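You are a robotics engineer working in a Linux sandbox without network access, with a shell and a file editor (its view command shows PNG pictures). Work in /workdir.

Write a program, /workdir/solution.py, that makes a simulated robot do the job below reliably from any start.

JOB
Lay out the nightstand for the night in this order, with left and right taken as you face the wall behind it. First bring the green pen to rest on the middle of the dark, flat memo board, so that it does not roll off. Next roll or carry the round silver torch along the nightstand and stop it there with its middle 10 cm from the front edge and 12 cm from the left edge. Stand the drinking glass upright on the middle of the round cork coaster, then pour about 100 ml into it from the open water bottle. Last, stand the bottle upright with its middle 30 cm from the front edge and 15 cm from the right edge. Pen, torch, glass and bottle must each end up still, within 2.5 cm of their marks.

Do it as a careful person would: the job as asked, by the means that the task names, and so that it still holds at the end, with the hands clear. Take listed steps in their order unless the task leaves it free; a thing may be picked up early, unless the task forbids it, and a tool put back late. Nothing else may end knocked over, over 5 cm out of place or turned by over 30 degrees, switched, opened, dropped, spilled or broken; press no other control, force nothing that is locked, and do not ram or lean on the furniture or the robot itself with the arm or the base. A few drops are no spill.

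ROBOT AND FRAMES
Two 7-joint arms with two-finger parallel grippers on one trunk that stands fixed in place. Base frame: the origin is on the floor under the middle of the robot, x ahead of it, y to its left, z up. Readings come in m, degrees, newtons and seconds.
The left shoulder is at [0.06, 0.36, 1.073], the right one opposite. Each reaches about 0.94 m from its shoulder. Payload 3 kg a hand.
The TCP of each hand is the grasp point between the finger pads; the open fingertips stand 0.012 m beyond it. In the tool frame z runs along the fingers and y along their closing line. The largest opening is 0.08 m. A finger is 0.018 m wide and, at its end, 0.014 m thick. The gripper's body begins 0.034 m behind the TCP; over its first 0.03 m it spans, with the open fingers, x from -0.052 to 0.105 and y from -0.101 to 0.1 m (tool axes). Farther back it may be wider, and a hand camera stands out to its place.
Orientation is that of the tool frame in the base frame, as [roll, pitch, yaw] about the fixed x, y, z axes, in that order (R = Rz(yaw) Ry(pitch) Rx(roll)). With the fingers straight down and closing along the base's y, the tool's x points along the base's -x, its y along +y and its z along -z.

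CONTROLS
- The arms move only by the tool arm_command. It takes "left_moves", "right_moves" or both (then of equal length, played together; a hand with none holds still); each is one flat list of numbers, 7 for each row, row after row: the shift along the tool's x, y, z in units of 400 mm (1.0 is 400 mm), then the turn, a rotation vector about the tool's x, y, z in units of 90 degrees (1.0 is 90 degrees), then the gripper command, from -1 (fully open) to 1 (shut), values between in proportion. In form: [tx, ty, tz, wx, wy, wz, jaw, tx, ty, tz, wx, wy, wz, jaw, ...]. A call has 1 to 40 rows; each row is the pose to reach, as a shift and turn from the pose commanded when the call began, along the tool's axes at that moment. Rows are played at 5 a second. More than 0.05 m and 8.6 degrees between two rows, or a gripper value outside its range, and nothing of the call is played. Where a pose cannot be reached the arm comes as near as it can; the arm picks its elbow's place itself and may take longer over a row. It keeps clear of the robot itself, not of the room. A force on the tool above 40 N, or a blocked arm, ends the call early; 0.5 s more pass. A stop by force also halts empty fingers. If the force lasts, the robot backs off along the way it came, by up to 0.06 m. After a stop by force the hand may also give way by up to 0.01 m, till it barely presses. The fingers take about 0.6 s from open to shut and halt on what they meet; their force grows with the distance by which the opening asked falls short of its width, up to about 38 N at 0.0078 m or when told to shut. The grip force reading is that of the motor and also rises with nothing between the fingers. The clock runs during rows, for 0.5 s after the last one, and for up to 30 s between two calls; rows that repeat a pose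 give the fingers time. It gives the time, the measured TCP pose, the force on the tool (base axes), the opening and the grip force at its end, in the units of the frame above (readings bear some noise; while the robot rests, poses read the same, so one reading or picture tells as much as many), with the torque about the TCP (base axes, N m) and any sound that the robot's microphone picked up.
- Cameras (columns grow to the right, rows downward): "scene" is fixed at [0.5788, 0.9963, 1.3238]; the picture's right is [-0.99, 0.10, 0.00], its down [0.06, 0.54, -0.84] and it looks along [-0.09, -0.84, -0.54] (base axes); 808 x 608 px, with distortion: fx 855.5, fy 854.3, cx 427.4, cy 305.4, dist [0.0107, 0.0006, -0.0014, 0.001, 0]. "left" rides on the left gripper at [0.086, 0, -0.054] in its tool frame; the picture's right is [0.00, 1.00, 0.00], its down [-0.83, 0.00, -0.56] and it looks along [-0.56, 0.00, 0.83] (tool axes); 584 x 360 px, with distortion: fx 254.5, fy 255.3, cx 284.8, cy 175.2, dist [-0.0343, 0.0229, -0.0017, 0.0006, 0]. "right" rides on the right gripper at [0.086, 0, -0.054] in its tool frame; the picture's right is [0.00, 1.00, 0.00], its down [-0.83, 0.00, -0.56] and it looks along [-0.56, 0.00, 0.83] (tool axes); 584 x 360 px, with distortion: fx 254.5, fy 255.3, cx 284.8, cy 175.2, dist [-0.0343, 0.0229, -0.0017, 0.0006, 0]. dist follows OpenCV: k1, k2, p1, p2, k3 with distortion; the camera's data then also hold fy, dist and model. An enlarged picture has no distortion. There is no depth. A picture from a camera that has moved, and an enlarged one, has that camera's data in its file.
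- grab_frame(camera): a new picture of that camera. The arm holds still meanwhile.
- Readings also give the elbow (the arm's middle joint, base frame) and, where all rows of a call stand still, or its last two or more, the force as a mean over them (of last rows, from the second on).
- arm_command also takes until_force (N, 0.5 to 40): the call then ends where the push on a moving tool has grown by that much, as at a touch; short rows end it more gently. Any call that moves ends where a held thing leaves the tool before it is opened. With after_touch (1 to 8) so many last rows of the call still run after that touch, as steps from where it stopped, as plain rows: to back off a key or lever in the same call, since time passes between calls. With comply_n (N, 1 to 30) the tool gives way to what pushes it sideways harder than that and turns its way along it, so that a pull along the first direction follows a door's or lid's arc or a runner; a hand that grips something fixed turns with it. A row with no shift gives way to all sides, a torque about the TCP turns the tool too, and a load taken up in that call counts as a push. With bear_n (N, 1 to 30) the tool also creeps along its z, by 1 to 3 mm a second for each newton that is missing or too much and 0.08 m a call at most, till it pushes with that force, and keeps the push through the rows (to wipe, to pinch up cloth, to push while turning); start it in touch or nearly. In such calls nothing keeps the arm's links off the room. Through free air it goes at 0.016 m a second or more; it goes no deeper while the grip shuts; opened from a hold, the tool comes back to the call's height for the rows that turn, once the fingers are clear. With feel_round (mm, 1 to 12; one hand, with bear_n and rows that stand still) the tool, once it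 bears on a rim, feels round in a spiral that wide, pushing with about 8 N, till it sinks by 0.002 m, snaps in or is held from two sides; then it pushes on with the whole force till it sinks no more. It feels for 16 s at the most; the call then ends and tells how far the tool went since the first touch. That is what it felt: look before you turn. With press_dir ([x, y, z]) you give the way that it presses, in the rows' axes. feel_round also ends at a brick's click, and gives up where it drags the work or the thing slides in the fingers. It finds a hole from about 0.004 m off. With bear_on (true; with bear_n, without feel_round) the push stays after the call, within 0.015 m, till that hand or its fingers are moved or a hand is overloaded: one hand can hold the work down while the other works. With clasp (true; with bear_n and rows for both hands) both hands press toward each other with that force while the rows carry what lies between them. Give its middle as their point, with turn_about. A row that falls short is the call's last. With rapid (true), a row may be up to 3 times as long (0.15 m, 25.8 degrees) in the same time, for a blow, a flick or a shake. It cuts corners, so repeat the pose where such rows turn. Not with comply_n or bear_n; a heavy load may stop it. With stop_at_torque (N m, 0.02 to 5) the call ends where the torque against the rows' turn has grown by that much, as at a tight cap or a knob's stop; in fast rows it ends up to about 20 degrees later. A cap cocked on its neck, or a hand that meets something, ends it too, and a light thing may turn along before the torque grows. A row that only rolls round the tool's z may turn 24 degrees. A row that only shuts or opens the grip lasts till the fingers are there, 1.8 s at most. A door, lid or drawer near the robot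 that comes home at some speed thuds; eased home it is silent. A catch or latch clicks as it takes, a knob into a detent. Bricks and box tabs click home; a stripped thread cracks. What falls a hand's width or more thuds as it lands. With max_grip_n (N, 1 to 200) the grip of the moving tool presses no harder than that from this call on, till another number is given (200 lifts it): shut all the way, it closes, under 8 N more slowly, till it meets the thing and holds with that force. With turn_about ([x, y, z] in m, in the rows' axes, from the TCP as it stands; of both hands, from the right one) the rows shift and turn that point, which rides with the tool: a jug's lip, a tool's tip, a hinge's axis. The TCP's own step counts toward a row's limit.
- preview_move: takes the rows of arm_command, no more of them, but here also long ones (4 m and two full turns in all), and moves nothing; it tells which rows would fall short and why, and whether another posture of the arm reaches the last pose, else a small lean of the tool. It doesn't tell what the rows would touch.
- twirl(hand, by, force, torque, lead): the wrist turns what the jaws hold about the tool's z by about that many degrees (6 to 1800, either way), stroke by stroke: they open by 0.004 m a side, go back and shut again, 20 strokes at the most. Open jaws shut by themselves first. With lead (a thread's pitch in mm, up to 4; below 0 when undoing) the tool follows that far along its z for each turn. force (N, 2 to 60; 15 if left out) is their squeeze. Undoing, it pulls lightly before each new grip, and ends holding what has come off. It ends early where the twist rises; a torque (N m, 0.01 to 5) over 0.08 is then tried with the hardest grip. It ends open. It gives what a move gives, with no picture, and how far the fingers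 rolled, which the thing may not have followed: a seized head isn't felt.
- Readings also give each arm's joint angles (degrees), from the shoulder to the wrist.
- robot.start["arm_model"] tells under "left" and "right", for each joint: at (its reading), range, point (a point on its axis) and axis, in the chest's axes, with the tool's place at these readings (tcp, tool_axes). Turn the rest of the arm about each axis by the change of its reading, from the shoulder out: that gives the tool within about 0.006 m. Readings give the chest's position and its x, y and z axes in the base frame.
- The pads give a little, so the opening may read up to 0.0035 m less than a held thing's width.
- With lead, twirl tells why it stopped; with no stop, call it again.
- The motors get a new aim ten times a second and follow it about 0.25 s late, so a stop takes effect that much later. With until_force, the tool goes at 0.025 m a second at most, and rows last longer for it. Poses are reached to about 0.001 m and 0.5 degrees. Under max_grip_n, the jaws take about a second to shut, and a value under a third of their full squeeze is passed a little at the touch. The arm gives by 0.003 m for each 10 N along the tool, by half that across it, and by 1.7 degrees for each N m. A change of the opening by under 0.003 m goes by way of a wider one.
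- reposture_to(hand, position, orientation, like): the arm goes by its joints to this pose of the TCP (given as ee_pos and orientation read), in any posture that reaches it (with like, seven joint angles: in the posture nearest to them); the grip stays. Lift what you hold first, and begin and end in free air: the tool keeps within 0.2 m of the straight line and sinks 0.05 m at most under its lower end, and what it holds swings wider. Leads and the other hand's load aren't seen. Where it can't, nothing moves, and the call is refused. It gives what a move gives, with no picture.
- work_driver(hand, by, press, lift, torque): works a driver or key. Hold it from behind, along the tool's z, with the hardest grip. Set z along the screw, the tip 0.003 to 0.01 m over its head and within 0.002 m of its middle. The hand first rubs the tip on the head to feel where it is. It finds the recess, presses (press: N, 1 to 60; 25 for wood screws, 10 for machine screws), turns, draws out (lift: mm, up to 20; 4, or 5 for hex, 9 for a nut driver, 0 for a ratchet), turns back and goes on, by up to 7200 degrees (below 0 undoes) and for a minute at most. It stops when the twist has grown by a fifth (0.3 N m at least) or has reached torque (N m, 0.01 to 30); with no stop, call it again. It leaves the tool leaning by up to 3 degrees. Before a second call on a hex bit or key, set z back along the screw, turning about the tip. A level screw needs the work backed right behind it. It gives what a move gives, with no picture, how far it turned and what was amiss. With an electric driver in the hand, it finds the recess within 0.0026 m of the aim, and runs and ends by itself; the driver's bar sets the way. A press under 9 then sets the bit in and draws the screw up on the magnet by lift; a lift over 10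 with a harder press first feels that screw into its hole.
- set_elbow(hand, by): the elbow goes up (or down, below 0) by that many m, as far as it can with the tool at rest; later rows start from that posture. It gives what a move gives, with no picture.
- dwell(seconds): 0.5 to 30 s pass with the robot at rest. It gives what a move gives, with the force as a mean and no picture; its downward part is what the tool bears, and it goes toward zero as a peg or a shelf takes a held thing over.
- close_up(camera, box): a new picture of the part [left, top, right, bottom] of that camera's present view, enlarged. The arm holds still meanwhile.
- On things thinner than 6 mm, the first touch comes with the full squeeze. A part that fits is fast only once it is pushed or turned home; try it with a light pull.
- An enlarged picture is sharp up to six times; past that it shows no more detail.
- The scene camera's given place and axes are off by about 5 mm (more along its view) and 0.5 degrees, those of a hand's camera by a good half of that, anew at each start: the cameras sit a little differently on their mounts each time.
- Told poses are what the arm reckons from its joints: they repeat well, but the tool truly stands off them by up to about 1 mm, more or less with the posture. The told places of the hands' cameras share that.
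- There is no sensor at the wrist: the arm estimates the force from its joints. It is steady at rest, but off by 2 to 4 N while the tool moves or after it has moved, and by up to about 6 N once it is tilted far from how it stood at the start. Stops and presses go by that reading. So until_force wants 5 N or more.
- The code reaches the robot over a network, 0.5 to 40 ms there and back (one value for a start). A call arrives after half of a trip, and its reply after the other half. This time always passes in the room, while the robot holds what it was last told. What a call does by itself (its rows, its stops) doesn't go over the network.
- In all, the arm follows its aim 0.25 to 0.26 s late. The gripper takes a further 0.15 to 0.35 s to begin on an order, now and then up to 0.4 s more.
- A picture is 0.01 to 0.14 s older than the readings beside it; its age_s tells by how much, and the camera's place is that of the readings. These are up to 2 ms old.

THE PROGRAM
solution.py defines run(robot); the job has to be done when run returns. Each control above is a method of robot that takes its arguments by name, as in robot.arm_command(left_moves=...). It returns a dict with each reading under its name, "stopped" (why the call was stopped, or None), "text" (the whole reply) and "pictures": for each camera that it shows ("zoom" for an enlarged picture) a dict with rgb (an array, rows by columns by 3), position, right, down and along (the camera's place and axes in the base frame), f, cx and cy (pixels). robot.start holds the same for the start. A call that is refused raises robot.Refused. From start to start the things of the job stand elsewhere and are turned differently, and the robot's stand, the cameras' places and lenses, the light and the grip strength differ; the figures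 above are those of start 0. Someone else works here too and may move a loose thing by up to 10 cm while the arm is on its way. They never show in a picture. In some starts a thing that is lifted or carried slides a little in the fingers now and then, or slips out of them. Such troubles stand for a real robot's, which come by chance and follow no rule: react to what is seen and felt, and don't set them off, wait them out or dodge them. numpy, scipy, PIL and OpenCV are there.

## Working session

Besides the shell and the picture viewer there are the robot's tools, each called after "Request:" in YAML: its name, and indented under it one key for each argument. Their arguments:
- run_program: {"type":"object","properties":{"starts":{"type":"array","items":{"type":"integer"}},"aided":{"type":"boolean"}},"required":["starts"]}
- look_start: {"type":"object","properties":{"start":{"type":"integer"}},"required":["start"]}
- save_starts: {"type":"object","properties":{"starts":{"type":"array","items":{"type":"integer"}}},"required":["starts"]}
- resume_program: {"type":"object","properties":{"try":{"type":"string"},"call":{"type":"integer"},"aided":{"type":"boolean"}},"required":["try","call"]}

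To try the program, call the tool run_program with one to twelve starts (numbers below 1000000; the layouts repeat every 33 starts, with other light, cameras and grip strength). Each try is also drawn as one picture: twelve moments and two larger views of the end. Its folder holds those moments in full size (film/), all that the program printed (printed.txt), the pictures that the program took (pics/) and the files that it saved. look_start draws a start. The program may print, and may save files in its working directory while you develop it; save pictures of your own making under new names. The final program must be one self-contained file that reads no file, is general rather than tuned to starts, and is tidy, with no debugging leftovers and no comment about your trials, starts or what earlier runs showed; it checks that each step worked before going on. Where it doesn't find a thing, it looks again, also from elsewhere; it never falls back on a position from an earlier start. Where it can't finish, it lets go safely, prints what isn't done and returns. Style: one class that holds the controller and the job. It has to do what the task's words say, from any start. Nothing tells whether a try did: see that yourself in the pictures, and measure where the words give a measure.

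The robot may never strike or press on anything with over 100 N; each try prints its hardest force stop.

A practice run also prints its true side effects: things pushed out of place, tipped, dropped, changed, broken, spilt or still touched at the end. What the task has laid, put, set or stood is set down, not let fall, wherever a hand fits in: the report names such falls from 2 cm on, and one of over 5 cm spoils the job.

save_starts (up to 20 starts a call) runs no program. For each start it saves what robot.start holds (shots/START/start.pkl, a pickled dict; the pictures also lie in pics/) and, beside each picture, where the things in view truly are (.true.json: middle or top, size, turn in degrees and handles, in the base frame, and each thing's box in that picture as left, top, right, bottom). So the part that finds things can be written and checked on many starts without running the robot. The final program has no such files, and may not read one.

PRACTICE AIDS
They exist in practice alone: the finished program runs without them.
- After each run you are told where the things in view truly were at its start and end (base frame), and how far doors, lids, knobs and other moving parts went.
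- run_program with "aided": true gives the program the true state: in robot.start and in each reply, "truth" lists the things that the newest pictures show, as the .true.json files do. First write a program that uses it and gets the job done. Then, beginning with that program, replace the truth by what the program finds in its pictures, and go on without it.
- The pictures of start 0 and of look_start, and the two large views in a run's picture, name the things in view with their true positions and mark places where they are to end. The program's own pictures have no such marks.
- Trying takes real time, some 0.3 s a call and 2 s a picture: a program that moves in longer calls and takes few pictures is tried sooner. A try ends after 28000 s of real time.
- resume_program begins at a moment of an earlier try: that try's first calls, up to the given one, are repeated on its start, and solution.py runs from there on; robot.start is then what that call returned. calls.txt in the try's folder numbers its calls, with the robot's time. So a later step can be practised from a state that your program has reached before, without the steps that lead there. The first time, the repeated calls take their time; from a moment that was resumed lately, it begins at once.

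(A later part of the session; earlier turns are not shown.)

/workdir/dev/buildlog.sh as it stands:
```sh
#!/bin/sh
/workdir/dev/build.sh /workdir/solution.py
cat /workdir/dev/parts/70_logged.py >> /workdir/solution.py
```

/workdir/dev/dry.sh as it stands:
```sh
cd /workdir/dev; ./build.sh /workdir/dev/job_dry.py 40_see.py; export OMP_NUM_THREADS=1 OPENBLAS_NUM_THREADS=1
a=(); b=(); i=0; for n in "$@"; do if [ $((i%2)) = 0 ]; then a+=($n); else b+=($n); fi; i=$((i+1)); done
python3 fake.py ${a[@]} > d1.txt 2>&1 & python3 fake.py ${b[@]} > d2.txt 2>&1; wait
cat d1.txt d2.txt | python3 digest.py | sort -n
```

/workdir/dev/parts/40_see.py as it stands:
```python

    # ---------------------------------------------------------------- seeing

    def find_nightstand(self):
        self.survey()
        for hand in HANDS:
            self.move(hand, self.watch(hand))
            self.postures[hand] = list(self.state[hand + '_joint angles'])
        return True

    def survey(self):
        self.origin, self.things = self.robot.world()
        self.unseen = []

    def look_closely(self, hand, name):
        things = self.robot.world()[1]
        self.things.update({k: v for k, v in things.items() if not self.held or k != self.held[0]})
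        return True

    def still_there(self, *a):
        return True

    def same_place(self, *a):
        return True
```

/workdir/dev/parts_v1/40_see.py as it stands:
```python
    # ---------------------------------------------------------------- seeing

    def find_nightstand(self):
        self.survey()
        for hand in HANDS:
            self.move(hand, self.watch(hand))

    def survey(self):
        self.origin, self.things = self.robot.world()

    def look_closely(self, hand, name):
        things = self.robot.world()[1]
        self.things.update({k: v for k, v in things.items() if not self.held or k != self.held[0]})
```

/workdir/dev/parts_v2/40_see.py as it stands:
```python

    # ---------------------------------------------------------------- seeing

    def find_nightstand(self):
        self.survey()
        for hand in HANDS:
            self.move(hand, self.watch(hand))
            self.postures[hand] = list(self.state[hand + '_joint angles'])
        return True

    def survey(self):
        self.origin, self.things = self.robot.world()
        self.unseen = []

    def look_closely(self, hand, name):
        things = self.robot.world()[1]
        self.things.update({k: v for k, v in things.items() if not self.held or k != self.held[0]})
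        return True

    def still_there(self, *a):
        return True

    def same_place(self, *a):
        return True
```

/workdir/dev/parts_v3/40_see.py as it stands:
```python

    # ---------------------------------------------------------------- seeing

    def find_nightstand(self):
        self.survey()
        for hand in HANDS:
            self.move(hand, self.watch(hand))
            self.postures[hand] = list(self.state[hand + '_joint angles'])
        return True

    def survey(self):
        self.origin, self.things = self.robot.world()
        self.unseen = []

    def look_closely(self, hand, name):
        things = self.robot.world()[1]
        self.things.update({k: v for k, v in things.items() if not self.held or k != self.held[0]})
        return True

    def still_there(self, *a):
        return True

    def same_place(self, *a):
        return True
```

```bash
cd /workdir/dev; bash dry.sh $(seq 0 32) | cut -c1-170; bash buildlog.sh
```

```text
 0 | pen R 0.2 h90 p0 c5 | tor R 1.0 h90 p0 c7 | gla L 0.4 h-85 p15 c9 | bot R body 6.2 h186 p-64 c15 P[174,65]g10e20v20 c13 > [] sim 158 cpu 7
 1 | pen L 0.8 h-90 p0 c4 | tor R 1.0 h90 p0 c6 | gla L 0.0 h25 p0 c9 | bot R body 3.4 h174 p-64 c16 P[186,50]g10e23v20 c12 > [] sim 156 cpu 6
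 2 | pen L 4.5 h-90 p-12 c6 | tor L 1.0 h-90 p0 c6 | gla L 0.4 h15 p15 c9 | bot R body 2.8 h174 p-58 c14 P[174,50]g10e23v20 c12 > [] sim 162 cpu 9
 3 | pen L n 6.1 h-90 p0 c6 | tor R 1.0 h90 p0 c7 | gla R 4.1 h-25 p28 c12 | bot R body 5.4 h168 p-58 c14 P[186,58]g10e19v20 c12 > [] sim 165 cpu 11
 4 | pen L 1.1 h-90 p0 c6 | tor L 1.0 h-90 p0 c7 | gla L 0.0 h45 p0 c9 | bot R neck aside 6.6 h5 p30 c11 | bot R body 3.4 h186 p-58 c13 P[186,65]g10e17v20 c12 > [] sim 18
 5 | pen L 0.8 h-90 p0 c4 | tor L 1.0 h-90 p0 c6 | gla L 0.3 h-95 p15 c9 | bot R neck aside 6.6 h-5 p30 c11 | bot R body 3.3 h138 p-58 c13 P[174,58]g10e21v20 c12 > [] sim
 6 | pen L 1.8 h-90 p0 c6 | tor L 1.0 h-90 p0 c6 | gla R 0.1 h-35 p0 c9 | bot R body 5.3 h168 p-58 c14 P[186,58]g10e19v20 c12 > [] sim 158 cpu 8
 7 | pen L 1.0 h-90 p-12 c5 | tor L 1.0 h-90 p0 c7 | gla R 6.9 h25 p38 c11 | bot R body 4.2 h180 p-58 c14 P[174,50]g10e24v20 c12 > [] sim 165 cpu 9
 8 | pen L 0.0 h-90 p0 c4 | tor R 1.0 h90 p0 c7 | gla R 7.6 h-35 p28 c15 | bot R body 2.3 h150 p-58 c14 P[162,65]g10e21v20 c12 > [] sim 161 cpu 7
 9 | pen L 1.4 h-90 p0 c9 | tor L 1.0 h-90 p0 c6 | gla L 0.3 h45 p0 c9 | bot L neck aside 6.6 h-15 p30 c12 | bot R body 3.4 h144 p-58 c13 P[174,58]g10e22v20 c12 > [] sim 
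10 | pen R 2.2 h90 p12 c7 | tor R 1.0 h90 p0 c7 | gla R 0.0 h-55 p0 c9 | bot R body 2.3 h162 p-58 c14 P[174,58]g10e25v20 c12 > [] sim 164 cpu 8
11 | pen R 2.0 h90 p0 c6 | tor L 1.0 h-90 p0 c6 | gla R 0.3 h35 p15 c9 | bot L neck aside 7.2 h-5 p30 c12 | bot R body 5.9 h144 p-58 c14 P[174,50]g10e25v20 c12 > [] sim 1
12 | pen R 0.2 h90 p0 c5 | tor R 1.0 h90 p0 c7 | gla R 0.0 h-55 p0 c9 | bot R body 2.6 h174 p-58 c14 P[174,58]g10e17v20 c12 > [] sim 160 cpu 11
13 | pen L 0.4 h-90 p12 c4 | tor R 1.0 h90 p0 c7 | gla R 0.3 h45 p15 c9 | bot L neck aside 7.1 h-5 p42 c12 | bot R body 3.3 h138 p-58 c13 P[162,58]g10e23v20 c12 > [] sim 
14 | pen L 0.0 h-90 p0 c5 | tor L 1.0 h-90 p0 c6 | gla R 14.5 h35 p28 c17 | bot L neck aside 6.3 h-5 p15 c12 | bot R body 2.1 h144 p-58 c14 P[162,50]g10e18v20 c12 > [] si
15 | pen R 1.8 h90 p0 c4 | tor L 1.0 h-90 p0 c6 | gla R 0.0 h-45 p0 c9 | bot R body 2.3 h162 p-58 c14 P[174,58]g10e23v20 c12 > [] sim 151 cpu 11
16 | pen R 0.2 h90 p0 c5 | tor R 1.0 h90 p0 c8 | gla L 0.3 h15 p15 c9 | bot L neck aside 6.5 h-5 p15 c12 | bot R body 3.4 h144 p-58 c13 P[174,50]g10e27v20 c12 > [] sim 18
17 | pen L 0.5 h-90 p0 c6 | tor L 1.0 h-90 p0 c6 | gla L 0.0 h65 p0 c9 | bot L neck aside 6.0 h-25 p0 c12 | bot R body 3.3 h138 p-58 c13 P[174,58]g10e29v20 c12 > [] sim 1
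18 | pen L n 9.7 h-90 p0 c19^40 | tor L 1.0 h-90 p0 c6 | gla L 0.0 h25 p0 c9 | bot L neck aside 8.4 h-5 p42 c14 | bot R body 3.7 h186 p-58 c12 P[186,65]g10e18v20 c12 > []
19 | pen L 1.9 h-90 p0 c8 | tor L 1.0 h-90 p0 c8 | gla L 0.0 h-55 p0 c11 | bot L neck aside 6.1 h-25 p0 c11 | bot R body 3.3 h138 p-58 c13 P[162,58]g10e19v20 c12 > [] sim
20 | pen L 0.2 h-90 p0 c5 | tor L 1.0 h-90 p0 c7 | gla R 1.0 h-35 p28 c10 | bot R body 4.7 h168 p-58 c14 P[186,58]g10e24v20 c12 > [] sim 171 cpu 7
21 | pen L n 6.7 h-90 p-12 c7 | tor L 1.0 h-90 p0 c6 | gla L 0.1 h45 p0 c9 | bot L neck aside 6.6 h-15 p30 c12 | bot R body 3.3 h138 p-58 c13 P[174,58]g10e21v20 c12 > [] 
22 | pen L 4.5 h-90 p0 c9 | tor L 1.0 h-90 p0 c6 | gla R 0.3 h-55 p15 c9 | bot L neck aside 6.1 h-35 p15 c11 | bot R body 3.4 h144 p-58 c13 P[174,50]g10e26v20 c12 > [] si
23 | pen R n 3.9 h90 p0 c19^40 | tor L 1.0 h-90 p0 c6 | gla R 0.0 h-35 p0 c9 | bot R body 4.7 h168 p-58 c14 P[174,58]g10e24v20 c12 > [] sim 166 cpu 15
24 | pen R n 10.7 h90 p0 c7 | tor R 1.0 h90 p0 c7 | gla R 0.0 h-45 p0 c9 | bot R body 3.8 h162 p-58 c20 P[162,65]g10e9v20 c15 > [] sim 169 cpu 16
25 | pen L 0.0 h-90 p0 c4 | tor R 1.0 h90 p0 c7 | gla R 1.0 h-25 p28 c10 | bot R neck aside 16.0 h162 p-78 c17 | bot R body 1.4 h174 p-70 c14 P[198,65]g10e14v20 c12 > [] 
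26 | pen L drag 6.9 h-135 p-12 | pen L 3.2 h-90 p0 c7 | tor L 1.0 h-90 p0 c6 | gla L 0.3 h-75 p15 c9 | bot R body 3.1 h156 p-58 c14 P[162,65]g10e22v20 c12 > [] sim 180 cp
27 | pen R 2.9 h90 p0 c5 | tor L 1.0 h-90 p0 c7 | gla R 1.4 h25 p28 c10 | bot L neck aside 7.1 h-5 p30 c12 | bot R body 3.4 h144 p-58 c13 P[174,50]g10e28v20 c12 > [] sim 
28 | pen L 0.4 h-90 p0 c4 | tor R 1.0 h90 p0 c7 | bot R neck aside 7.0 h-5 p30 c12 | gla L 3.4 h-5 p28 c11 | bot R body 2.2 h144 p-58 c12 P[162,50]g10e30v19 c12 > [] sim 
29 | pen R 3.7 h90 p0 c5 | tor L 1.0 h-90 p0 c6 | gla R 0.3 h-35 p15 c9 | bot R body 4.7 h168 p-58 c14 P[174,58]g10e29v20 c12 > [] sim 159 cpu 9
30 | pen R 1.0 h90 p12 c6 | tor R 1.0 h90 p0 c6 | gla R 0.0 h-55 p0 c9 | bot R body 6.0 h144 p-58 c14 P[162,50]g10e22v19 c12 > [] sim 162 cpu 12
31 | pen L drag 10.5 h-120 p-12 | pen L 1.9 h-90 p0 c6 | tor L 1.0 h-90 p0 c6 | gla L 0.0 h25 p0 c9 | bot R body 2.2 h162 p-58 c14 P[174,58]g10e23v20 c12 > [] sim 183 cpu
32 | pen R n 8.1 h90 p-24 c7 | tor L 1.0 h-90 p0 c6 | gla L 0.3 h75 p-15 c9 | bot R neck aside 6.6 h-15 p0 c12 | bot R body 5.9 h144 p-58 c14 P[174,50]g10e29v20 c12 > [] 
```

Request:
run_program:
  starts: [208,214,215,216,217,218,220,225,227,228,230]
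  aided: true

```text
start 208: the program ran to its end; ended at 221 s after 121 calls; force stops 0; side effects: none; picture: runs/017_start208/film.png
truly, at the start (base frame, m): pen middle [0.482, 0.16, 0.555], turned -90.0 degrees; memo board middle [0.54, -0.2, 0.554], turned 0.0 degrees; torch middle [0.438, -0.124, 0.572], turned -90.0 degrees; nightstand top top [0.59, -0.023, 0.55], turned -90.0 degrees; tumbler middle [0.681, -0.164, 0.596], turned 83.0 degrees; coaster middle [0.59, -0.04, 0.553], turned -90.0 degrees; water bottle middle [0.747, -0.037, 0.637], turned -33.0 degrees; do-not-disturb switch middle [0.792, 0.146, 0.823], turned to -3.5 degrees (shut -4.0, open 4.0); make-up-room switch middle [0.792, 0.112, 0.823], turned to -3.5 degrees (shut -4.0, open 4.0); left lamp switch middle [0.792, 0.06, 0.823], turned to -3.5 degrees (shut -4.0, open 4.0); right lamp switch middle [0.792, 0.026, 0.823], turned to -3.5 degrees (shut -4.0, open 4.0); master switch middle [0.792, -0.043, 0.823], turned to 3.5 degrees (shut -4.0, open 4.0); telephone handset middle [0.681, 0.161, 0.602], turned -90.0 degrees; telephone redial key middle [0.606, 0.111, 0.581], slid to -0.0 (shut 0.0, open 0.002); telephone key star middle [0.628, 0.114, 0.583], slid to -0.0 (shut 0.0, open 0.002); telephone key 0 middle [0.628, 0.096, 0.583], slid to -0.0 (shut 0.0, open 0.002)
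truly, at the end (base frame, m): pen middle [0.538, -0.201, 0.562], turned -90.0 degrees; memo board middle [0.54, -0.2, 0.554], turned 0.0 degrees; torch middle [0.488, 0.131, 0.572], turned -61.0 degrees; nightstand top top [0.59, -0.023, 0.55], turned -90.0 degrees; tumbler middle [0.588, -0.041, 0.602], turned 100.0 degrees; coaster middle [0.59, -0.04, 0.553], turned -90.0 degrees; water bottle middle [0.688, -0.148, 0.637], turned -33.0 degrees; do-not-disturb switch middle [0.792, 0.146, 0.823], turned to -3.5 degrees (shut -4.0, open 4.0); make-up-room switch middle [0.792, 0.112, 0.823], turned to -3.5 degrees (shut -4.0, open 4.0); left lamp switch middle [0.792, 0.06, 0.823], turned to -3.5 degrees (shut -4.0, open 4.0); right lamp switch middle [0.792, 0.026, 0.823], turned to -3.5 degrees (shut -4.0, open 4.0); tote bag middle [0.486, -0.638, 0.724]; master switch middle [0.792, -0.043, 0.823], turned to 3.5 degrees (shut -4.0, open 4.0); left pillow middle [0.684, 0.558, 0.721]
truly, parts that move: do-not-disturb switch turns from -4 (shut) to 4 (open) degrees: -3.5 at the start, -3.5 to -3.5 on the way, -3.5 at the end; make-up-room switch turns from -4 (shut) to 4 (open) degrees: -3.5 at the start, -3.5 to -3.5 on the way, -3.5 at the end; left lamp switch turns from -4 (shut) to 4 (open) degrees: -3.5 at the start, -3.5 to -3.5 on the way, -3.5 at the end; right lamp switch turns from -4 (shut) to 4 (open) degrees: -3.5 at the start, -3.5 to -3.5 on the way, -3.5 at the end; master switch turns from -4 (shut) to 4 (open) degrees: 3.5 at the start, 3.5 to 3.5 on the way, 3.5 at the end; telephone redial key slides from 0 (shut) to 2 (open) mm: -0 at the start, -0 to -0 on the way, -0 at the end; telephone key star slides from 0 (shut) to 2 (open) mm: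 -0 at the start, -0 to -0 on the way, -0 at the end; telephone key 0 slides from 0 (shut) to 2 (open) mm: -0 at the start, -0 to -0 on the way, -0 at the end

start 214: the program ran to its end; ended at 265 s after 148 calls; force stops 0; side effects: none; picture: runs/017_start214/film.png
truly, at the start (base frame, m): pen middle [0.463, 0.202, 0.555], turned -90.0 degrees; memo board middle [0.59, -0.15, 0.554], turned 0.0 degrees; torch middle [0.478, -0.185, 0.572], turned -90.0 degrees; nightstand top top [0.64, 0.026, 0.55], turned -90.0 degrees; tumbler middle [0.73, -0.09, 0.596], turned -90.0 degrees; coaster middle [0.64, 0.01, 0.553], turned -90.0 degrees; water bottle middle [0.782, 0.023, 0.637], turned -143.0 degrees; master switch middle [0.842, 0.007, 0.823], turned to 3.5 degrees (shut -4.0, open 4.0); make-up-room switch middle [0.842, 0.162, 0.823], turned to -3.5 degrees (shut -4.0, open 4.0); left lamp switch middle [0.842, 0.11, 0.823], turned to -3.5 degrees (shut -4.0, open 4.0); do-not-disturb switch middle [0.842, 0.196, 0.823], turned to -3.5 degrees (shut -4.0, open 4.0); right lamp switch middle [0.842, 0.076, 0.823], turned to -3.5 degrees (shut -4.0, open 4.0); telephone redial key middle [0.656, 0.161, 0.581], slid to -0.0 (shut 0.0, open 0.002); telephone speaker key middle [0.656, 0.124, 0.581], slid to -0.0 (shut 0.0, open 0.002); telephone key 0 middle [0.678, 0.145, 0.583], slid to -0.0 (shut 0.0, open 0.002); telephone key star middle [0.678, 0.164, 0.583], slid to -0.0 (shut 0.0, open 0.002)
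truly, at the end (base frame, m): pen middle [0.589, -0.149, 0.562], turned -105.0 degrees; memo board middle [0.59, -0.15, 0.554], turned 0.0 degrees; torch middle [0.54, 0.181, 0.572], turned -61.0 degrees; nightstand top top [0.64, 0.026, 0.55], turned -90.0 degrees; tumbler middle [0.641, 0.015, 0.602], turned -101.0 degrees; coaster middle [0.64, 0.01, 0.553], turned -90.0 degrees; water bottle middle [0.74, -0.1, 0.637], turned -174.0 degrees; do-not-disturb switch middle [0.842, 0.196, 0.823], turned to -3.5 degrees (shut -4.0, open 4.0); make-up-room switch middle [0.842, 0.162, 0.823], turned to -3.5 degrees (shut -4.0, open 4.0); left lamp switch middle [0.842, 0.11, 0.823], turned to -3.5 degrees (shut -4.0, open 4.0); right lamp switch middle [0.842, 0.076, 0.823], turned to -3.5 degrees (shut -4.0, open 4.0); tote bag middle [0.535, -0.588, 0.724]; master switch middle [0.842, 0.007, 0.823], turned to 3.5 degrees (shut -4.0, open 4.0); left pillow middle [0.734, 0.608, 0.721]
truly, parts that move: master switch turns from -4 (shut) to 4 (open) degrees: 3.5 at the start, 3.5 to 3.5 on the way, 3.5 at the end; make-up-room switch turns from -4 (shut) to 4 (open) degrees: -3.5 at the start, -3.5 to -3.5 on the way, -3.5 at the end; left lamp switch turns from -4 (shut) to 4 (open) degrees: -3.5 at the start, -3.5 to -3.5 on the way, -3.5 at the end; do-not-disturb switch turns from -4 (shut) to 4 (open) degrees: -3.5 at the start, -3.5 to -3.5 on the way, -3.5 at the end; right lamp switch turns from -4 (shut) to 4 (open) degrees: -3.5 at the start, -3.5 to -3.5 on the way, -3.5 at the end; telephone redial key slides from 0 (shut) to 2 (open) mm: -0 at the start, -0 to -0 on the way, -0 at the end; telephone speaker key slides from 0 (shut) to 2 (open) mm: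 -0 at the start, -0 to -0 on the way, -0 at the end; telephone key 0 slides from 0 (shut) to 2 (open) mm: -0 at the start, -0 to -0 on the way, -0 at the end

start 215: the program ran to its end; ended at 262 s after 147 calls; force stops 0; side effects: none; picture: runs/017_start215/film.png
truly, at the start (base frame, m): pen middle [0.413, 0.189, 0.555], turned -90.0 degrees; memo board middle [0.507, -0.11, 0.554], turned 40.0 degrees; torch middle [0.494, 0.104, 0.572], turned -90.0 degrees; nightstand top top [0.59, 0.077, 0.55], turned -90.0 degrees; tumbler middle [0.702, -0.021, 0.596], turned -96.0 degrees; coaster middle [0.59, 0.06, 0.553], turned -90.0 degrees; water bottle middle [0.694, 0.089, 0.637], turned -105.0 degrees; do-not-disturb switch middle [0.792, 0.246, 0.823], turned to -3.5 degrees (shut -4.0, open 4.0); make-up-room switch middle [0.792, 0.212, 0.823], turned to -3.5 degrees (shut -4.0, open 4.0); left lamp switch middle [0.792, 0.16, 0.823], turned to -3.5 degrees (shut -4.0, open 4.0); telephone handset middle [0.681, 0.261, 0.602], turned -90.0 degrees; handset cord middle [0.611, 0.323, 0.557]; telephone redial key middle [0.606, 0.211, 0.581], slid to -0.0 (shut 0.0, open 0.002); telephone key star middle [0.628, 0.214, 0.583], slid to -0.0 (shut 0.0, open 0.002); telephone key 7 middle [0.646, 0.214, 0.585], slid to -0.0 (shut 0.0, open 0.002); telephone key 0 middle [0.628, 0.196, 0.583], slid to -0.0 (shut 0.0, open 0.002)
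truly, at the end (base frame, m): pen middle [0.504, -0.11, 0.562], turned -50.0 degrees; memo board middle [0.507, -0.11, 0.554], turned 40.0 degrees; torch middle [0.489, 0.232, 0.572], turned -61.0 degrees; nightstand top top [0.59, 0.077, 0.55], turned -90.0 degrees; tumbler middle [0.586, 0.061, 0.602], turned -83.0 degrees; coaster middle [0.59, 0.06, 0.553], turned -90.0 degrees; water bottle middle [0.689, -0.05, 0.637], turned -70.0 degrees; do-not-disturb switch middle [0.792, 0.246, 0.823], turned to -3.5 degrees (shut -4.0, open 4.0); make-up-room switch middle [0.792, 0.212, 0.823], turned to -3.5 degrees (shut -4.0, open 4.0); left lamp switch middle [0.792, 0.16, 0.823], turned to -3.5 degrees (shut -4.0, open 4.0); tote bag middle [0.486, -0.538, 0.724]; right lamp switch middle [0.792, 0.126, 0.823], turned to -3.5 degrees (shut -4.0, open 4.0); master switch middle [0.792, 0.057, 0.823], turned to 3.5 degrees (shut -4.0, open 4.0); left pillow middle [0.684, 0.658, 0.721]
truly, parts that move: do-not-disturb switch turns from -4 (shut) to 4 (open) degrees: -3.5 at the start, -3.5 to -3.5 on the way, -3.5 at the end; make-up-room switch turns from -4 (shut) to 4 (open) degrees: -3.5 at the start, -3.5 to -3.5 on the way, -3.5 at the end; left lamp switch turns from -4 (shut) to 4 (open) degrees: -3.5 at the start, -3.5 to -3.5 on the way, -3.5 at the end; telephone redial key slides from 0 (shut) to 2 (open) mm: -0 at the start, -0 to -0 on the way, -0 at the end; telephone key star slides from 0 (shut) to 2 (open) mm: -0 at the start, -0 to -0 on the way, -0 at the end; telephone key 7 slides from 0 (shut) to 2 (open) mm: -0 at the start, -0 to -0 on the way, -0 at the end; telephone key 0 slides from 0 (shut) to 2 (open) mm: -0 at the start, -0 to -0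 on the way, -0 at the end; master switch turns from -4 (shut) to 4 (open) degrees: 3.5 at the start, 3.5 to 3.5 on the way, 3.5 at the end

start 216: the program ran to its end; ended at 294 s after 156 calls; force stops 0; side effects: none; picture: runs/017_start216/film.png
truly, at the start (base frame, m): pen middle [0.461, 0.105, 0.555], turned -90.0 degrees; memo board middle [0.556, -0.104, 0.554], turned 124.0 degrees; torch middle [0.502, 0.092, 0.572], turned -90.0 degrees; nightstand top top [0.64, 0.077, 0.55], turned -90.0 degrees; tumbler middle [0.73, -0.04, 0.596], turned -90.0 degrees; coaster middle [0.699, 0.068, 0.553], turned 2.0 degrees; water bottle middle [0.816, 0.027, 0.637], turned 16.0 degrees; do-not-disturb switch middle [0.842, 0.246, 0.823], turned to -3.5 degrees (shut -4.0, open 4.0); make-up-room switch middle [0.842, 0.212, 0.823], turned to -3.5 degrees (shut -4.0, open 4.0); left lamp switch middle [0.842, 0.16, 0.823], turned to -3.5 degrees (shut -4.0, open 4.0); right lamp switch middle [0.842, 0.126, 0.823], turned to -3.5 degrees (shut -4.0, open 4.0); tote bag middle [0.536, -0.538, 0.724]; telephone handset middle [0.731, 0.261, 0.602], turned -90.0 degrees; telephone redial key middle [0.656, 0.211, 0.581], slid to -0.0 (shut 0.0, open 0.002); handset cord middle [0.661, 0.323, 0.557]; telephone key star middle [0.678, 0.214, 0.583], slid to -0.0 (shut 0.0, open 0.002)
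truly, at the end (base frame, m): pen middle [0.553, -0.103, 0.562], turned -146.0 degrees; memo board middle [0.556, -0.104, 0.554], turned 124.0 degrees; torch middle [0.539, 0.229, 0.572], turned -61.0 degrees; nightstand top top [0.64, 0.077, 0.55], turned -90.0 degrees; tumbler middle [0.698, 0.072, 0.602], turned -91.0 degrees; coaster middle [0.701, 0.068, 0.553], turned 3.0 degrees; water bottle middle [0.738, -0.051, 0.637], turned -15.0 degrees; do-not-disturb switch middle [0.842, 0.246, 0.823], turned to -3.5 degrees (shut -4.0, open 4.0); make-up-room switch middle [0.842, 0.212, 0.823], turned to -3.5 degrees (shut -4.0, open 4.0); left lamp switch middle [0.842, 0.16, 0.823], turned to -3.5 degrees (shut -4.0, open 4.0); right lamp switch middle [0.842, 0.126, 0.823], turned to -3.5 degrees (shut -4.0, open 4.0); tote bag middle [0.536, -0.538, 0.724]; master switch middle [0.842, 0.057, 0.823], turned to 3.5 degrees (shut -4.0, open 4.0); left pillow middle [0.734, 0.658, 0.721]
truly, parts that move: do-not-disturb switch turns from -4 (shut) to 4 (open) degrees: -3.5 at the start, -3.5 to -3.5 on the way, -3.5 at the end; make-up-room switch turns from -4 (shut) to 4 (open) degrees: -3.5 at the start, -3.5 to -3.5 on the way, -3.5 at the end; left lamp switch turns from -4 (shut) to 4 (open) degrees: -3.5 at the start, -3.5 to -3.5 on the way, -3.5 at the end; right lamp switch turns from -4 (shut) to 4 (open) degrees: -3.5 at the start, -3.5 to -3.5 on the way, -3.5 at the end; telephone redial key slides from 0 (shut) to 2 (open) mm: -0 at the start, -0 to -0 on the way, -0 at the end; telephone key star slides from 0 (shut) to 2 (open) mm: -0 at the start, -0 to -0 on the way, -0 at the end; master switch turns from -4 (shut) to 4 (open) degrees: 3.5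 at the start, 3.5 to 3.5 on the way, 3.5 at the end; telephone speaker key slides from 0 (shut) to 2 (open) mm: -0 at the start, -0 to -0 on the way, -0 at the end

start 217: the program ran to its end; ended at 275 s after 152 calls; force stops 0; side effects: none; picture: runs/017_start217/film.png
truly, at the start (base frame, m): pen middle [0.494, 0.191, 0.555], turned -90.0 degrees; memo board middle [0.54, -0.1, 0.554], turned 0.0 degrees; torch middle [0.434, -0.133, 0.572], turned -90.0 degrees; nightstand top top [0.59, 0.076, 0.55], turned -90.0 degrees; tumbler middle [0.647, -0.094, 0.596], turned -90.0 degrees; coaster middle [0.59, 0.06, 0.553], turned -90.0 degrees; water bottle middle [0.688, 0.06, 0.637], turned 3.0 degrees; do-not-disturb switch middle [0.792, 0.246, 0.823], turned to -3.5 degrees (shut -4.0, open 4.0); make-up-room switch middle [0.792, 0.212, 0.823], turned to -3.5 degrees (shut -4.0, open 4.0); left lamp switch middle [0.792, 0.16, 0.823], turned to -3.5 degrees (shut -4.0, open 4.0); right lamp switch middle [0.792, 0.126, 0.823], turned to -3.5 degrees (shut -4.0, open 4.0); telephone redial key middle [0.606, 0.211, 0.581], slid to -0.0 (shut 0.0, open 0.002); telephone key star middle [0.628, 0.214, 0.583], slid to -0.0 (shut 0.0, open 0.002); telephone key 0 middle [0.628, 0.195, 0.583], slid to -0.0 (shut 0.0, open 0.002); telephone speaker key middle [0.606, 0.174, 0.581], slid to -0.0 (shut 0.0, open 0.002); telephone handset middle [0.682, 0.261, 0.602], turned -90.0 degrees
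truly, at the end (base frame, m): pen middle [0.54, -0.096, 0.562], turned -122.0 degrees; memo board middle [0.54, -0.1, 0.554], turned 0.0 degrees; torch middle [0.49, 0.23, 0.572], turned -61.0 degrees; nightstand top top [0.59, 0.076, 0.55], turned -90.0 degrees; tumbler middle [0.594, 0.055, 0.602], turned -62.0 degrees; coaster middle [0.59, 0.06, 0.553], turned -90.0 degrees; water bottle middle [0.689, -0.05, 0.637], turned 14.0 degrees; do-not-disturb switch middle [0.792, 0.246, 0.823], turned to -3.5 degrees (shut -4.0, open 4.0); make-up-room switch middle [0.792, 0.212, 0.823], turned to -3.5 degrees (shut -4.0, open 4.0); left lamp switch middle [0.792, 0.16, 0.823], turned to -3.5 degrees (shut -4.0, open 4.0); right lamp switch middle [0.792, 0.126, 0.823], turned to -3.5 degrees (shut -4.0, open 4.0); tote bag middle [0.485, -0.538, 0.724]; master switch middle [0.792, 0.057, 0.823], turned to 3.5 degrees (shut -4.0, open 4.0); left pillow middle [0.684, 0.658, 0.721]
truly, parts that move: do-not-disturb switch turns from -4 (shut) to 4 (open) degrees: -3.5 at the start, -3.5 to -3.5 on the way, -3.5 at the end; make-up-room switch turns from -4 (shut) to 4 (open) degrees: -3.5 at the start, -3.5 to -3.5 on the way, -3.5 at the end; left lamp switch turns from -4 (shut) to 4 (open) degrees: -3.5 at the start, -3.5 to -3.5 on the way, -3.5 at the end; right lamp switch turns from -4 (shut) to 4 (open) degrees: -3.5 at the start, -3.5 to -3.5 on the way, -3.5 at the end; telephone redial key slides from 0 (shut) to 2 (open) mm: -0 at the start, -0 to -0 on the way, -0 at the end; telephone key star slides from 0 (shut) to 2 (open) mm: -0 at the start, -0 to -0 on the way, -0 at the end; telephone key 0 slides from 0 (shut) to 2 (open) mm: -0 at the start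, -0 to -0 on the way, -0 at the end; telephone speaker key slides from 0 (shut) to 2 (open) mm: -0 at the start, -0 to -0 on the way, -0 at the end

start 218: the program ran to its end; ended at 225 s after 123 calls; force stops 0; side effects: none; picture: runs/017_start218/film.png
truly, at the start (base frame, m): pen middle [0.381, 0.229, 0.555], turned -90.0 degrees; memo board middle [0.49, -0.15, 0.554], turned 0.0 degrees; torch middle [0.384, -0.173, 0.572], turned -90.0 degrees; nightstand top top [0.54, 0.027, 0.55], turned -90.0 degrees; tumbler middle [0.695, -0.077, 0.596], turned 43.0 degrees; coaster middle [0.54, 0.01, 0.553], turned -90.0 degrees; water bottle middle [0.659, 0.051, 0.637], turned -102.0 degrees; do-not-disturb switch middle [0.742, 0.196, 0.823], turned to -3.5 degrees (shut -4.0, open 4.0); make-up-room switch middle [0.742, 0.162, 0.823], turned to -3.5 degrees (shut -4.0, open 4.0); left lamp switch middle [0.742, 0.11, 0.823], turned to -3.5 degrees (shut -4.0, open 4.0); right lamp switch middle [0.742, 0.076, 0.823], turned to -3.5 degrees (shut -4.0, open 4.0); master switch middle [0.742, 0.007, 0.823], turned to 3.5 degrees (shut -4.0, open 4.0); telephone handset middle [0.631, 0.211, 0.602], turned -90.0 degrees; front desk key middle [0.653, 0.166, 0.592], slid to -0.0 (shut 0.0, open 0.002); telephone key 1 middle [0.631, 0.164, 0.589], slid to -0.0 (shut 0.0, open 0.002); telephone key 4 middle [0.613, 0.164, 0.587], slid to -0.0 (shut 0.0, open 0.002)
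truly, at the end (base frame, m): pen middle [0.488, -0.15, 0.562], turned -90.0 degrees; memo board middle [0.49, -0.15, 0.554], turned 0.0 degrees; torch middle [0.438, 0.182, 0.572], turned -61.0 degrees; nightstand top top [0.54, 0.027, 0.55], turned -90.0 degrees; tumbler middle [0.54, 0.009, 0.602], turned 57.0 degrees; coaster middle [0.54, 0.01, 0.553], turned -90.0 degrees; water bottle middle [0.639, -0.1, 0.637], turned -110.0 degrees; do-not-disturb switch middle [0.742, 0.196, 0.823], turned to -3.5 degrees (shut -4.0, open 4.0); make-up-room switch middle [0.742, 0.162, 0.823], turned to -3.5 degrees (shut -4.0, open 4.0); left lamp switch middle [0.742, 0.11, 0.823], turned to -3.5 degrees (shut -4.0, open 4.0); tote bag middle [0.436, -0.588, 0.724]; right lamp switch middle [0.742, 0.076, 0.823], turned to -3.5 degrees (shut -4.0, open 4.0); master switch middle [0.742, 0.007, 0.823], turned to 3.5 degrees (shut -4.0, open 4.0); left pillow middle [0.634, 0.608, 0.721]
truly, parts that move: do-not-disturb switch turns from -4 (shut) to 4 (open) degrees: -3.5 at the start, -3.5 to -3.5 on the way, -3.5 at the end; make-up-room switch turns from -4 (shut) to 4 (open) degrees: -3.5 at the start, -3.5 to -3.5 on the way, -3.5 at the end; left lamp switch turns from -4 (shut) to 4 (open) degrees: -3.5 at the start, -3.5 to -3.5 on the way, -3.5 at the end; right lamp switch turns from -4 (shut) to 4 (open) degrees: -3.5 at the start, -3.5 to -3.5 on the way, -3.5 at the end; master switch turns from -4 (shut) to 4 (open) degrees: 3.5 at the start, 3.5 to 3.5 on the way, 3.5 at the end; front desk key slides from 0 (shut) to 2 (open) mm: -0 at the start, -0 to -0 on the way, -0 at the end; telephone key 1 slides from 0 (shut) to 2 (open) mm: -0 at the start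, -0 to -0 on the way, -0 at the end; telephone key 4 slides from 0 (shut) to 2 (open) mm: -0 at the start, -0 to -0 on the way, -0 at the end

start 220: the program ran to its end; ended at 282 s after 158 calls; force stops 0; side effects: none; picture: runs/017_start220/film.png
truly, at the start (base frame, m): pen middle [0.538, 0.239, 0.555], turned -90.0 degrees; memo board middle [0.59, -0.15, 0.554], turned 0.0 degrees; torch middle [0.494, 0.063, 0.572], turned -90.0 degrees; nightstand top top [0.64, 0.026, 0.55], turned -90.0 degrees; tumbler middle [0.724, -0.146, 0.596], turned -68.0 degrees; coaster middle [0.64, 0.01, 0.553], turned -90.0 degrees; water bottle middle [0.751, 0.01, 0.637], turned 46.0 degrees; tote bag middle [0.535, -0.588, 0.724]; do-not-disturb switch middle [0.842, 0.196, 0.823], turned to -3.5 degrees (shut -4.0, open 4.0); make-up-room switch middle [0.842, 0.162, 0.823], turned to -3.5 degrees (shut -4.0, open 4.0); left lamp switch middle [0.842, 0.11, 0.823], turned to -3.5 degrees (shut -4.0, open 4.0); right lamp switch middle [0.842, 0.076, 0.823], turned to -3.5 degrees (shut -4.0, open 4.0); telephone redial key middle [0.656, 0.161, 0.581], slid to -0.0 (shut 0.0, open 0.002); telephone key star middle [0.678, 0.164, 0.583], slid to -0.0 (shut 0.0, open 0.002); telephone speaker key middle [0.656, 0.124, 0.581], slid to -0.0 (shut 0.0, open 0.002); telephone key 0 middle [0.678, 0.145, 0.583], slid to -0.0 (shut 0.0, open 0.002)
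truly, at the end (base frame, m): pen middle [0.585, -0.151, 0.563], turned -60.0 degrees; memo board middle [0.59, -0.15, 0.554], turned 0.0 degrees; torch middle [0.538, 0.182, 0.572], turned -61.0 degrees; nightstand top top [0.64, 0.026, 0.55], turned -90.0 degrees; tumbler middle [0.638, 0.009, 0.602], turned -51.0 degrees; coaster middle [0.641, 0.01, 0.553], turned -90.0 degrees; water bottle middle [0.738, -0.099, 0.637], turned 67.0 degrees; do-not-disturb switch middle [0.842, 0.196, 0.823], turned to -3.5 degrees (shut -4.0, open 4.0); make-up-room switch middle [0.842, 0.162, 0.823], turned to -3.5 degrees (shut -4.0, open 4.0); left lamp switch middle [0.842, 0.11, 0.823], turned to -3.5 degrees (shut -4.0, open 4.0); tote bag middle [0.535, -0.588, 0.724]; right lamp switch middle [0.842, 0.076, 0.823], turned to -3.5 degrees (shut -4.0, open 4.0); master switch middle [0.842, 0.007, 0.823], turned to 3.5 degrees (shut -4.0, open 4.0); left pillow middle [0.734, 0.608, 0.721]
truly, parts that move: do-not-disturb switch turns from -4 (shut) to 4 (open) degrees: -3.5 at the start, -3.5 to -3.5 on the way, -3.5 at the end; make-up-room switch turns from -4 (shut) to 4 (open) degrees: -3.5 at the start, -3.5 to -3.5 on the way, -3.5 at the end; left lamp switch turns from -4 (shut) to 4 (open) degrees: -3.5 at the start, -3.5 to -3.5 on the way, -3.5 at the end; right lamp switch turns from -4 (shut) to 4 (open) degrees: -3.5 at the start, -3.5 to -3.5 on the way, -3.5 at the end; telephone redial key slides from 0 (shut) to 2 (open) mm: -0 at the start, -0 to -0 on the way, -0 at the end; telephone key star slides from 0 (shut) to 2 (open) mm: -0 at the start, -0 to -0 on the way, -0 at the end; telephone speaker key slides from 0 (shut) to 2 (open) mm: -0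 at the start, -0 to -0 on the way, -0 at the end; telephone key 0 slides from 0 (shut) to 2 (open) mm: -0 at the start, -0 to -0 on the way, -0 at the end

start 225: the program ran to its end; ended at 337 s after 178 calls; force stops 0; side effects: memo board was pushed out of place; picture: runs/017_start225/film.png
truly, at the start (base frame, m): pen middle [0.556, 0.186, 0.555], turned -90.0 degrees; memo board middle [0.59, -0.15, 0.554], turned 0.0 degrees; torch middle [0.491, -0.115, 0.572], turned -90.0 degrees; nightstand top top [0.64, 0.026, 0.55], turned -90.0 degrees; tumbler middle [0.805, -0.071, 0.596], turned -27.0 degrees; coaster middle [0.64, 0.01, 0.553], turned -90.0 degrees; water bottle middle [0.799, 0.037, 0.637], turned -50.0 degrees; do-not-disturb switch middle [0.842, 0.196, 0.823], turned to -3.5 degrees (shut -4.0, open 4.0); make-up-room switch middle [0.842, 0.162, 0.823], turned to -3.5 degrees (shut -4.0, open 4.0); left lamp switch middle [0.842, 0.11, 0.823], turned to -3.5 degrees (shut -4.0, open 4.0); right lamp switch middle [0.842, 0.076, 0.823], turned to -3.5 degrees (shut -4.0, open 4.0); telephone handset middle [0.732, 0.211, 0.602], turned -90.0 degrees; telephone redial key middle [0.656, 0.161, 0.581], slid to -0.0 (shut 0.0, open 0.002); telephone key star middle [0.678, 0.164, 0.583], slid to -0.0 (shut 0.0, open 0.002); handset cord middle [0.661, 0.273, 0.557]; telephone key 7 middle [0.696, 0.164, 0.585], slid to -0.0 (shut 0.0, open 0.002)
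truly, at the end (base frame, m): pen middle [0.598, -0.224, 0.562], turned -164.0 degrees; memo board middle [0.598, -0.224, 0.554], turned 1.0 degrees; torch middle [0.538, 0.182, 0.572], turned -61.0 degrees; nightstand top top [0.64, 0.026, 0.55], turned -90.0 degrees; tumbler middle [0.64, 0.013, 0.602], turned -56.0 degrees; coaster middle [0.64, 0.01, 0.553], turned -90.0 degrees; water bottle middle [0.741, -0.1, 0.637], turned -35.0 degrees; do-not-disturb switch middle [0.842, 0.196, 0.823], turned to -3.5 degrees (shut -4.0, open 4.0); make-up-room switch middle [0.842, 0.162, 0.823], turned to -3.5 degrees (shut -4.0, open 4.0); left lamp switch middle [0.842, 0.11, 0.823], turned to -3.5 degrees (shut -4.0, open 4.0); right lamp switch middle [0.842, 0.076, 0.823], turned to -3.5 degrees (shut -4.0, open 4.0); tote bag middle [0.535, -0.588, 0.724]; master switch middle [0.842, 0.007, 0.823], turned to 3.5 degrees (shut -4.0, open 4.0); left pillow middle [0.734, 0.608, 0.721]
truly, parts that move: do-not-disturb switch turns from -4 (shut) to 4 (open) degrees: -3.5 at the start, -3.5 to -3.5 on the way, -3.5 at the end; make-up-room switch turns from -4 (shut) to 4 (open) degrees: -3.5 at the start, -3.5 to -3.5 on the way, -3.5 at the end; left lamp switch turns from -4 (shut) to 4 (open) degrees: -3.5 at the start, -3.5 to -3.5 on the way, -3.5 at the end; right lamp switch turns from -4 (shut) to 4 (open) degrees: -3.5 at the start, -3.5 to -3.5 on the way, -3.5 at the end; telephone redial key slides from 0 (shut) to 2 (open) mm: -0 at the start, -0 to -0 on the way, -0 at the end; telephone key star slides from 0 (shut) to 2 (open) mm: -0 at the start, -0 to -0 on the way, -0 at the end; telephone key 7 slides from 0 (shut) to 2 (open) mm: -0 at the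 start, -0 to -0 on the way, -0 at the end; master switch turns from -4 (shut) to 4 (open) degrees: 3.5 at the start, 3.5 to 3.5 on the way, 3.5 at the end

start 227: the program ran to its end; ended at 233 s after 123 calls; force stops 0; side effects: none; picture: runs/017_start227/film.png
truly, at the start (base frame, m): pen middle [0.521, 0.145, 0.555], turned -90.0 degrees; memo board middle [0.54, -0.2, 0.554], turned 0.0 degrees; torch middle [0.448, 0.05, 0.572], turned -90.0 degrees; nightstand top top [0.59, -0.023, 0.55], turned -90.0 degrees; tumbler middle [0.73, -0.113, 0.596], turned 148.0 degrees; coaster middle [0.59, -0.04, 0.553], turned -90.0 degrees; water bottle middle [0.709, 0.001, 0.637], turned -102.0 degrees; do-not-disturb switch middle [0.792, 0.146, 0.823], turned to -3.5 degrees (shut -4.0, open 4.0); make-up-room switch middle [0.792, 0.112, 0.823], turned to -3.5 degrees (shut -4.0, open 4.0); left lamp switch middle [0.792, 0.06, 0.823], turned to -3.5 degrees (shut -4.0, open 4.0); right lamp switch middle [0.792, 0.026, 0.823], turned to -3.5 degrees (shut -4.0, open 4.0); telephone handset middle [0.681, 0.161, 0.602], turned -90.0 degrees; handset cord middle [0.611, 0.223, 0.557]; telephone key star middle [0.628, 0.114, 0.583], slid to -0.0 (shut 0.0, open 0.002); telephone key 7 middle [0.646, 0.114, 0.585], slid to -0.0 (shut 0.0, open 0.002); telephone key 4 middle [0.663, 0.114, 0.587], slid to -0.0 (shut 0.0, open 0.002)
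truly, at the end (base frame, m): pen middle [0.539, -0.202, 0.562], turned -75.0 degrees; memo board middle [0.54, -0.2, 0.554], turned 0.0 degrees; torch middle [0.489, 0.13, 0.572], turned -60.0 degrees; nightstand top top [0.59, -0.023, 0.55], turned -90.0 degrees; tumbler middle [0.589, -0.039, 0.602], turned 166.0 degrees; coaster middle [0.59, -0.04, 0.553], turned -90.0 degrees; water bottle middle [0.691, -0.15, 0.637], turned -94.0 degrees; do-not-disturb switch middle [0.792, 0.146, 0.823], turned to -3.5 degrees (shut -4.0, open 4.0); make-up-room switch middle [0.792, 0.112, 0.823], turned to -3.5 degrees (shut -4.0, open 4.0); left lamp switch middle [0.792, 0.06, 0.823], turned to -3.5 degrees (shut -4.0, open 4.0); right lamp switch middle [0.792, 0.026, 0.823], turned to -3.5 degrees (shut -4.0, open 4.0); tote bag middle [0.486, -0.638, 0.724]; master switch middle [0.792, -0.043, 0.823], turned to 3.5 degrees (shut -4.0, open 4.0); left pillow middle [0.684, 0.558, 0.721]
truly, parts that move: do-not-disturb switch turns from -4 (shut) to 4 (open) degrees: -3.5 at the start, -3.5 to -3.5 on the way, -3.5 at the end; make-up-room switch turns from -4 (shut) to 4 (open) degrees: -3.5 at the start, -3.5 to -3.5 on the way, -3.5 at the end; left lamp switch turns from -4 (shut) to 4 (open) degrees: -3.5 at the start, -3.5 to -3.5 on the way, -3.5 at the end; right lamp switch turns from -4 (shut) to 4 (open) degrees: -3.5 at the start, -3.5 to -3.5 on the way, -3.5 at the end; telephone key star slides from 0 (shut) to 2 (open) mm: -0 at the start, -0 to -0 on the way, -0 at the end; telephone key 7 slides from 0 (shut) to 2 (open) mm: -0 at the start, -0 to -0 on the way, -0 at the end; telephone key 4 slides from 0 (shut) to 2 (open) mm: -0 at the start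, -0 to -0 on the way, -0 at the end; master switch turns from -4 (shut) to 4 (open) degrees: 3.5 at the start, 3.5 to 3.5 on the way, 3.5 at the end

start 228: the program ran to its end; ended at 248 s after 131 calls; force stops 0; side effects: none; picture: runs/017_start228/film.png
truly, at the start (base frame, m): pen middle [0.531, 0.143, 0.555], turned -90.0 degrees; memo board middle [0.59, -0.2, 0.554], turned 0.0 degrees; torch middle [0.47, -0.077, 0.572], turned -90.0 degrees; nightstand top top [0.64, -0.023, 0.55], turned -90.0 degrees; tumbler middle [0.73, -0.14, 0.596], turned -90.0 degrees; coaster middle [0.64, -0.04, 0.553], turned -90.0 degrees; water bottle middle [0.759, -0.038, 0.637], turned 95.0 degrees; do-not-disturb switch middle [0.842, 0.146, 0.823], turned to -3.5 degrees (shut -4.0, open 4.0); make-up-room switch middle [0.842, 0.112, 0.823], turned to -3.5 degrees (shut -4.0, open 4.0); left lamp switch middle [0.842, 0.06, 0.823], turned to -3.5 degrees (shut -4.0, open 4.0); right lamp switch middle [0.842, 0.026, 0.823], turned to -3.5 degrees (shut -4.0, open 4.0); telephone handset middle [0.731, 0.161, 0.602], turned -90.0 degrees; telephone redial key middle [0.656, 0.111, 0.581], slid to -0.0 (shut 0.0, open 0.002); telephone key star middle [0.678, 0.114, 0.583], slid to -0.0 (shut 0.0, open 0.002); telephone key 7 middle [0.696, 0.114, 0.585], slid to -0.0 (shut 0.0, open 0.002); telephone key 4 middle [0.713, 0.114, 0.587], slid to -0.0 (shut 0.0, open 0.002)
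truly, at the end (base frame, m): pen middle [0.586, -0.2, 0.562], turned -90.0 degrees; memo board middle [0.59, -0.2, 0.554], turned 0.0 degrees; torch middle [0.538, 0.13, 0.572], turned -60.0 degrees; nightstand top top [0.64, -0.023, 0.55], turned -90.0 degrees; tumbler middle [0.639, -0.041, 0.602], turned -80.0 degrees; coaster middle [0.64, -0.04, 0.553], turned -90.0 degrees; water bottle middle [0.738, -0.15, 0.637], turned 110.0 degrees; do-not-disturb switch middle [0.842, 0.146, 0.823], turned to -3.5 degrees (shut -4.0, open 4.0); make-up-room switch middle [0.842, 0.112, 0.823], turned to -3.5 degrees (shut -4.0, open 4.0); left lamp switch middle [0.842, 0.06, 0.823], turned to -3.5 degrees (shut -4.0, open 4.0); tote bag middle [0.536, -0.638, 0.724]; right lamp switch middle [0.842, 0.026, 0.823], turned to -3.5 degrees (shut -4.0, open 4.0); master switch middle [0.842, -0.043, 0.823], turned to 3.5 degrees (shut -4.0, open 4.0); left pillow middle [0.734, 0.558, 0.721]
truly, parts that move: do-not-disturb switch turns from -4 (shut) to 4 (open) degrees: -3.5 at the start, -3.5 to -3.5 on the way, -3.5 at the end; make-up-room switch turns from -4 (shut) to 4 (open) degrees: -3.5 at the start, -3.5 to -3.5 on the way, -3.5 at the end; left lamp switch turns from -4 (shut) to 4 (open) degrees: -3.5 at the start, -3.5 to -3.5 on the way, -3.5 at the end; right lamp switch turns from -4 (shut) to 4 (open) degrees: -3.5 at the start, -3.5 to -3.5 on the way, -3.5 at the end; telephone redial key slides from 0 (shut) to 2 (open) mm: -0 at the start, -0 to -0 on the way, -0 at the end; telephone key star slides from 0 (shut) to 2 (open) mm: -0 at the start, -0 to -0 on the way, -0 at the end; telephone key 7 slides from 0 (shut) to 2 (open) mm: -0 at the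 start, -0 to -0 on the way, -0 at the end; telephone key 4 slides from 0 (shut) to 2 (open) mm: -0 at the start, -0 to -0 on the way, -0 at the end

start 230: the program ran to its end; ended at 223 s after 120 calls; force stops 0; side effects: none; picture: runs/017_start230/film.png
truly, at the start (base frame, m): pen middle [0.494, 0.104, 0.555], turned -90.0 degrees; memo board middle [0.556, -0.167, 0.554], turned 11.0 degrees; torch middle [0.451, 0.042, 0.572], turned -90.0 degrees; nightstand top top [0.59, 0.027, 0.55], turned -90.0 degrees; tumbler middle [0.688, -0.119, 0.596], turned 88.0 degrees; coaster middle [0.59, 0.01, 0.553], turned -90.0 degrees; water bottle middle [0.7, 0.031, 0.637], turned -30.0 degrees; do-not-disturb switch middle [0.792, 0.196, 0.823], turned to -3.5 degrees (shut -4.0, open 4.0); make-up-room switch middle [0.792, 0.162, 0.823], turned to -3.5 degrees (shut -4.0, open 4.0); left lamp switch middle [0.792, 0.11, 0.823], turned to -3.5 degrees (shut -4.0, open 4.0); right lamp switch middle [0.792, 0.076, 0.823], turned to -3.5 degrees (shut -4.0, open 4.0); tote bag middle [0.486, -0.588, 0.724]; master switch middle [0.792, 0.007, 0.823], turned to 3.5 degrees (shut -4.0, open 4.0); telephone redial key middle [0.606, 0.161, 0.581], slid to -0.0 (shut 0.0, open 0.002); telephone key star middle [0.628, 0.164, 0.583], slid to -0.0 (shut 0.0, open 0.002); telephone handset middle [0.681, 0.211, 0.602], turned -90.0 degrees
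truly, at the end (base frame, m): pen middle [0.555, -0.169, 0.562], turned -51.0 degrees; memo board middle [0.556, -0.167, 0.554], turned 11.0 degrees; torch middle [0.489, 0.18, 0.572], turned -60.0 degrees; nightstand top top [0.59, 0.027, 0.55], turned -90.0 degrees; tumbler middle [0.584, 0.012, 0.602], turned 73.0 degrees; coaster middle [0.59, 0.01, 0.553], turned -90.0 degrees; water bottle middle [0.689, -0.099, 0.637], turned -15.0 degrees; do-not-disturb switch middle [0.792, 0.196, 0.823], turned to -3.5 degrees (shut -4.0, open 4.0); make-up-room switch middle [0.792, 0.162, 0.823], turned to -3.5 degrees (shut -4.0, open 4.0); left lamp switch middle [0.792, 0.11, 0.823], turned to -3.5 degrees (shut -4.0, open 4.0); tote bag middle [0.486, -0.588, 0.724]; right lamp switch middle [0.792, 0.076, 0.823], turned to -3.5 degrees (shut -4.0, open 4.0); master switch middle [0.792, 0.007, 0.823], turned to 3.5 degrees (shut -4.0, open 4.0); left pillow middle [0.684, 0.608, 0.721]
truly, parts that move: do-not-disturb switch turns from -4 (shut) to 4 (open) degrees: -3.5 at the start, -3.5 to -3.5 on the way, -3.5 at the end; make-up-room switch turns from -4 (shut) to 4 (open) degrees: -3.5 at the start, -3.5 to -3.5 on the way, -3.5 at the end; left lamp switch turns from -4 (shut) to 4 (open) degrees: -3.5 at the start, -3.5 to -3.5 on the way, -3.5 at the end; right lamp switch turns from -4 (shut) to 4 (open) degrees: -3.5 at the start, -3.5 to -3.5 on the way, -3.5 at the end; master switch turns from -4 (shut) to 4 (open) degrees: 3.5 at the start, 3.5 to 3.5 on the way, 3.5 at the end; telephone redial key slides from 0 (shut) to 2 (open) mm: -0 at the start, -0 to -0 on the way, -0 at the end; telephone key star slides from 0 (shut) to 2 (open) mm: -0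 at the start, -0 to -0 on the way, -0 at the end; telephone speaker key slides from 0 (shut) to 2 (open) mm: -0 at the start, -0 to -0 on the way, -0 at the end
```

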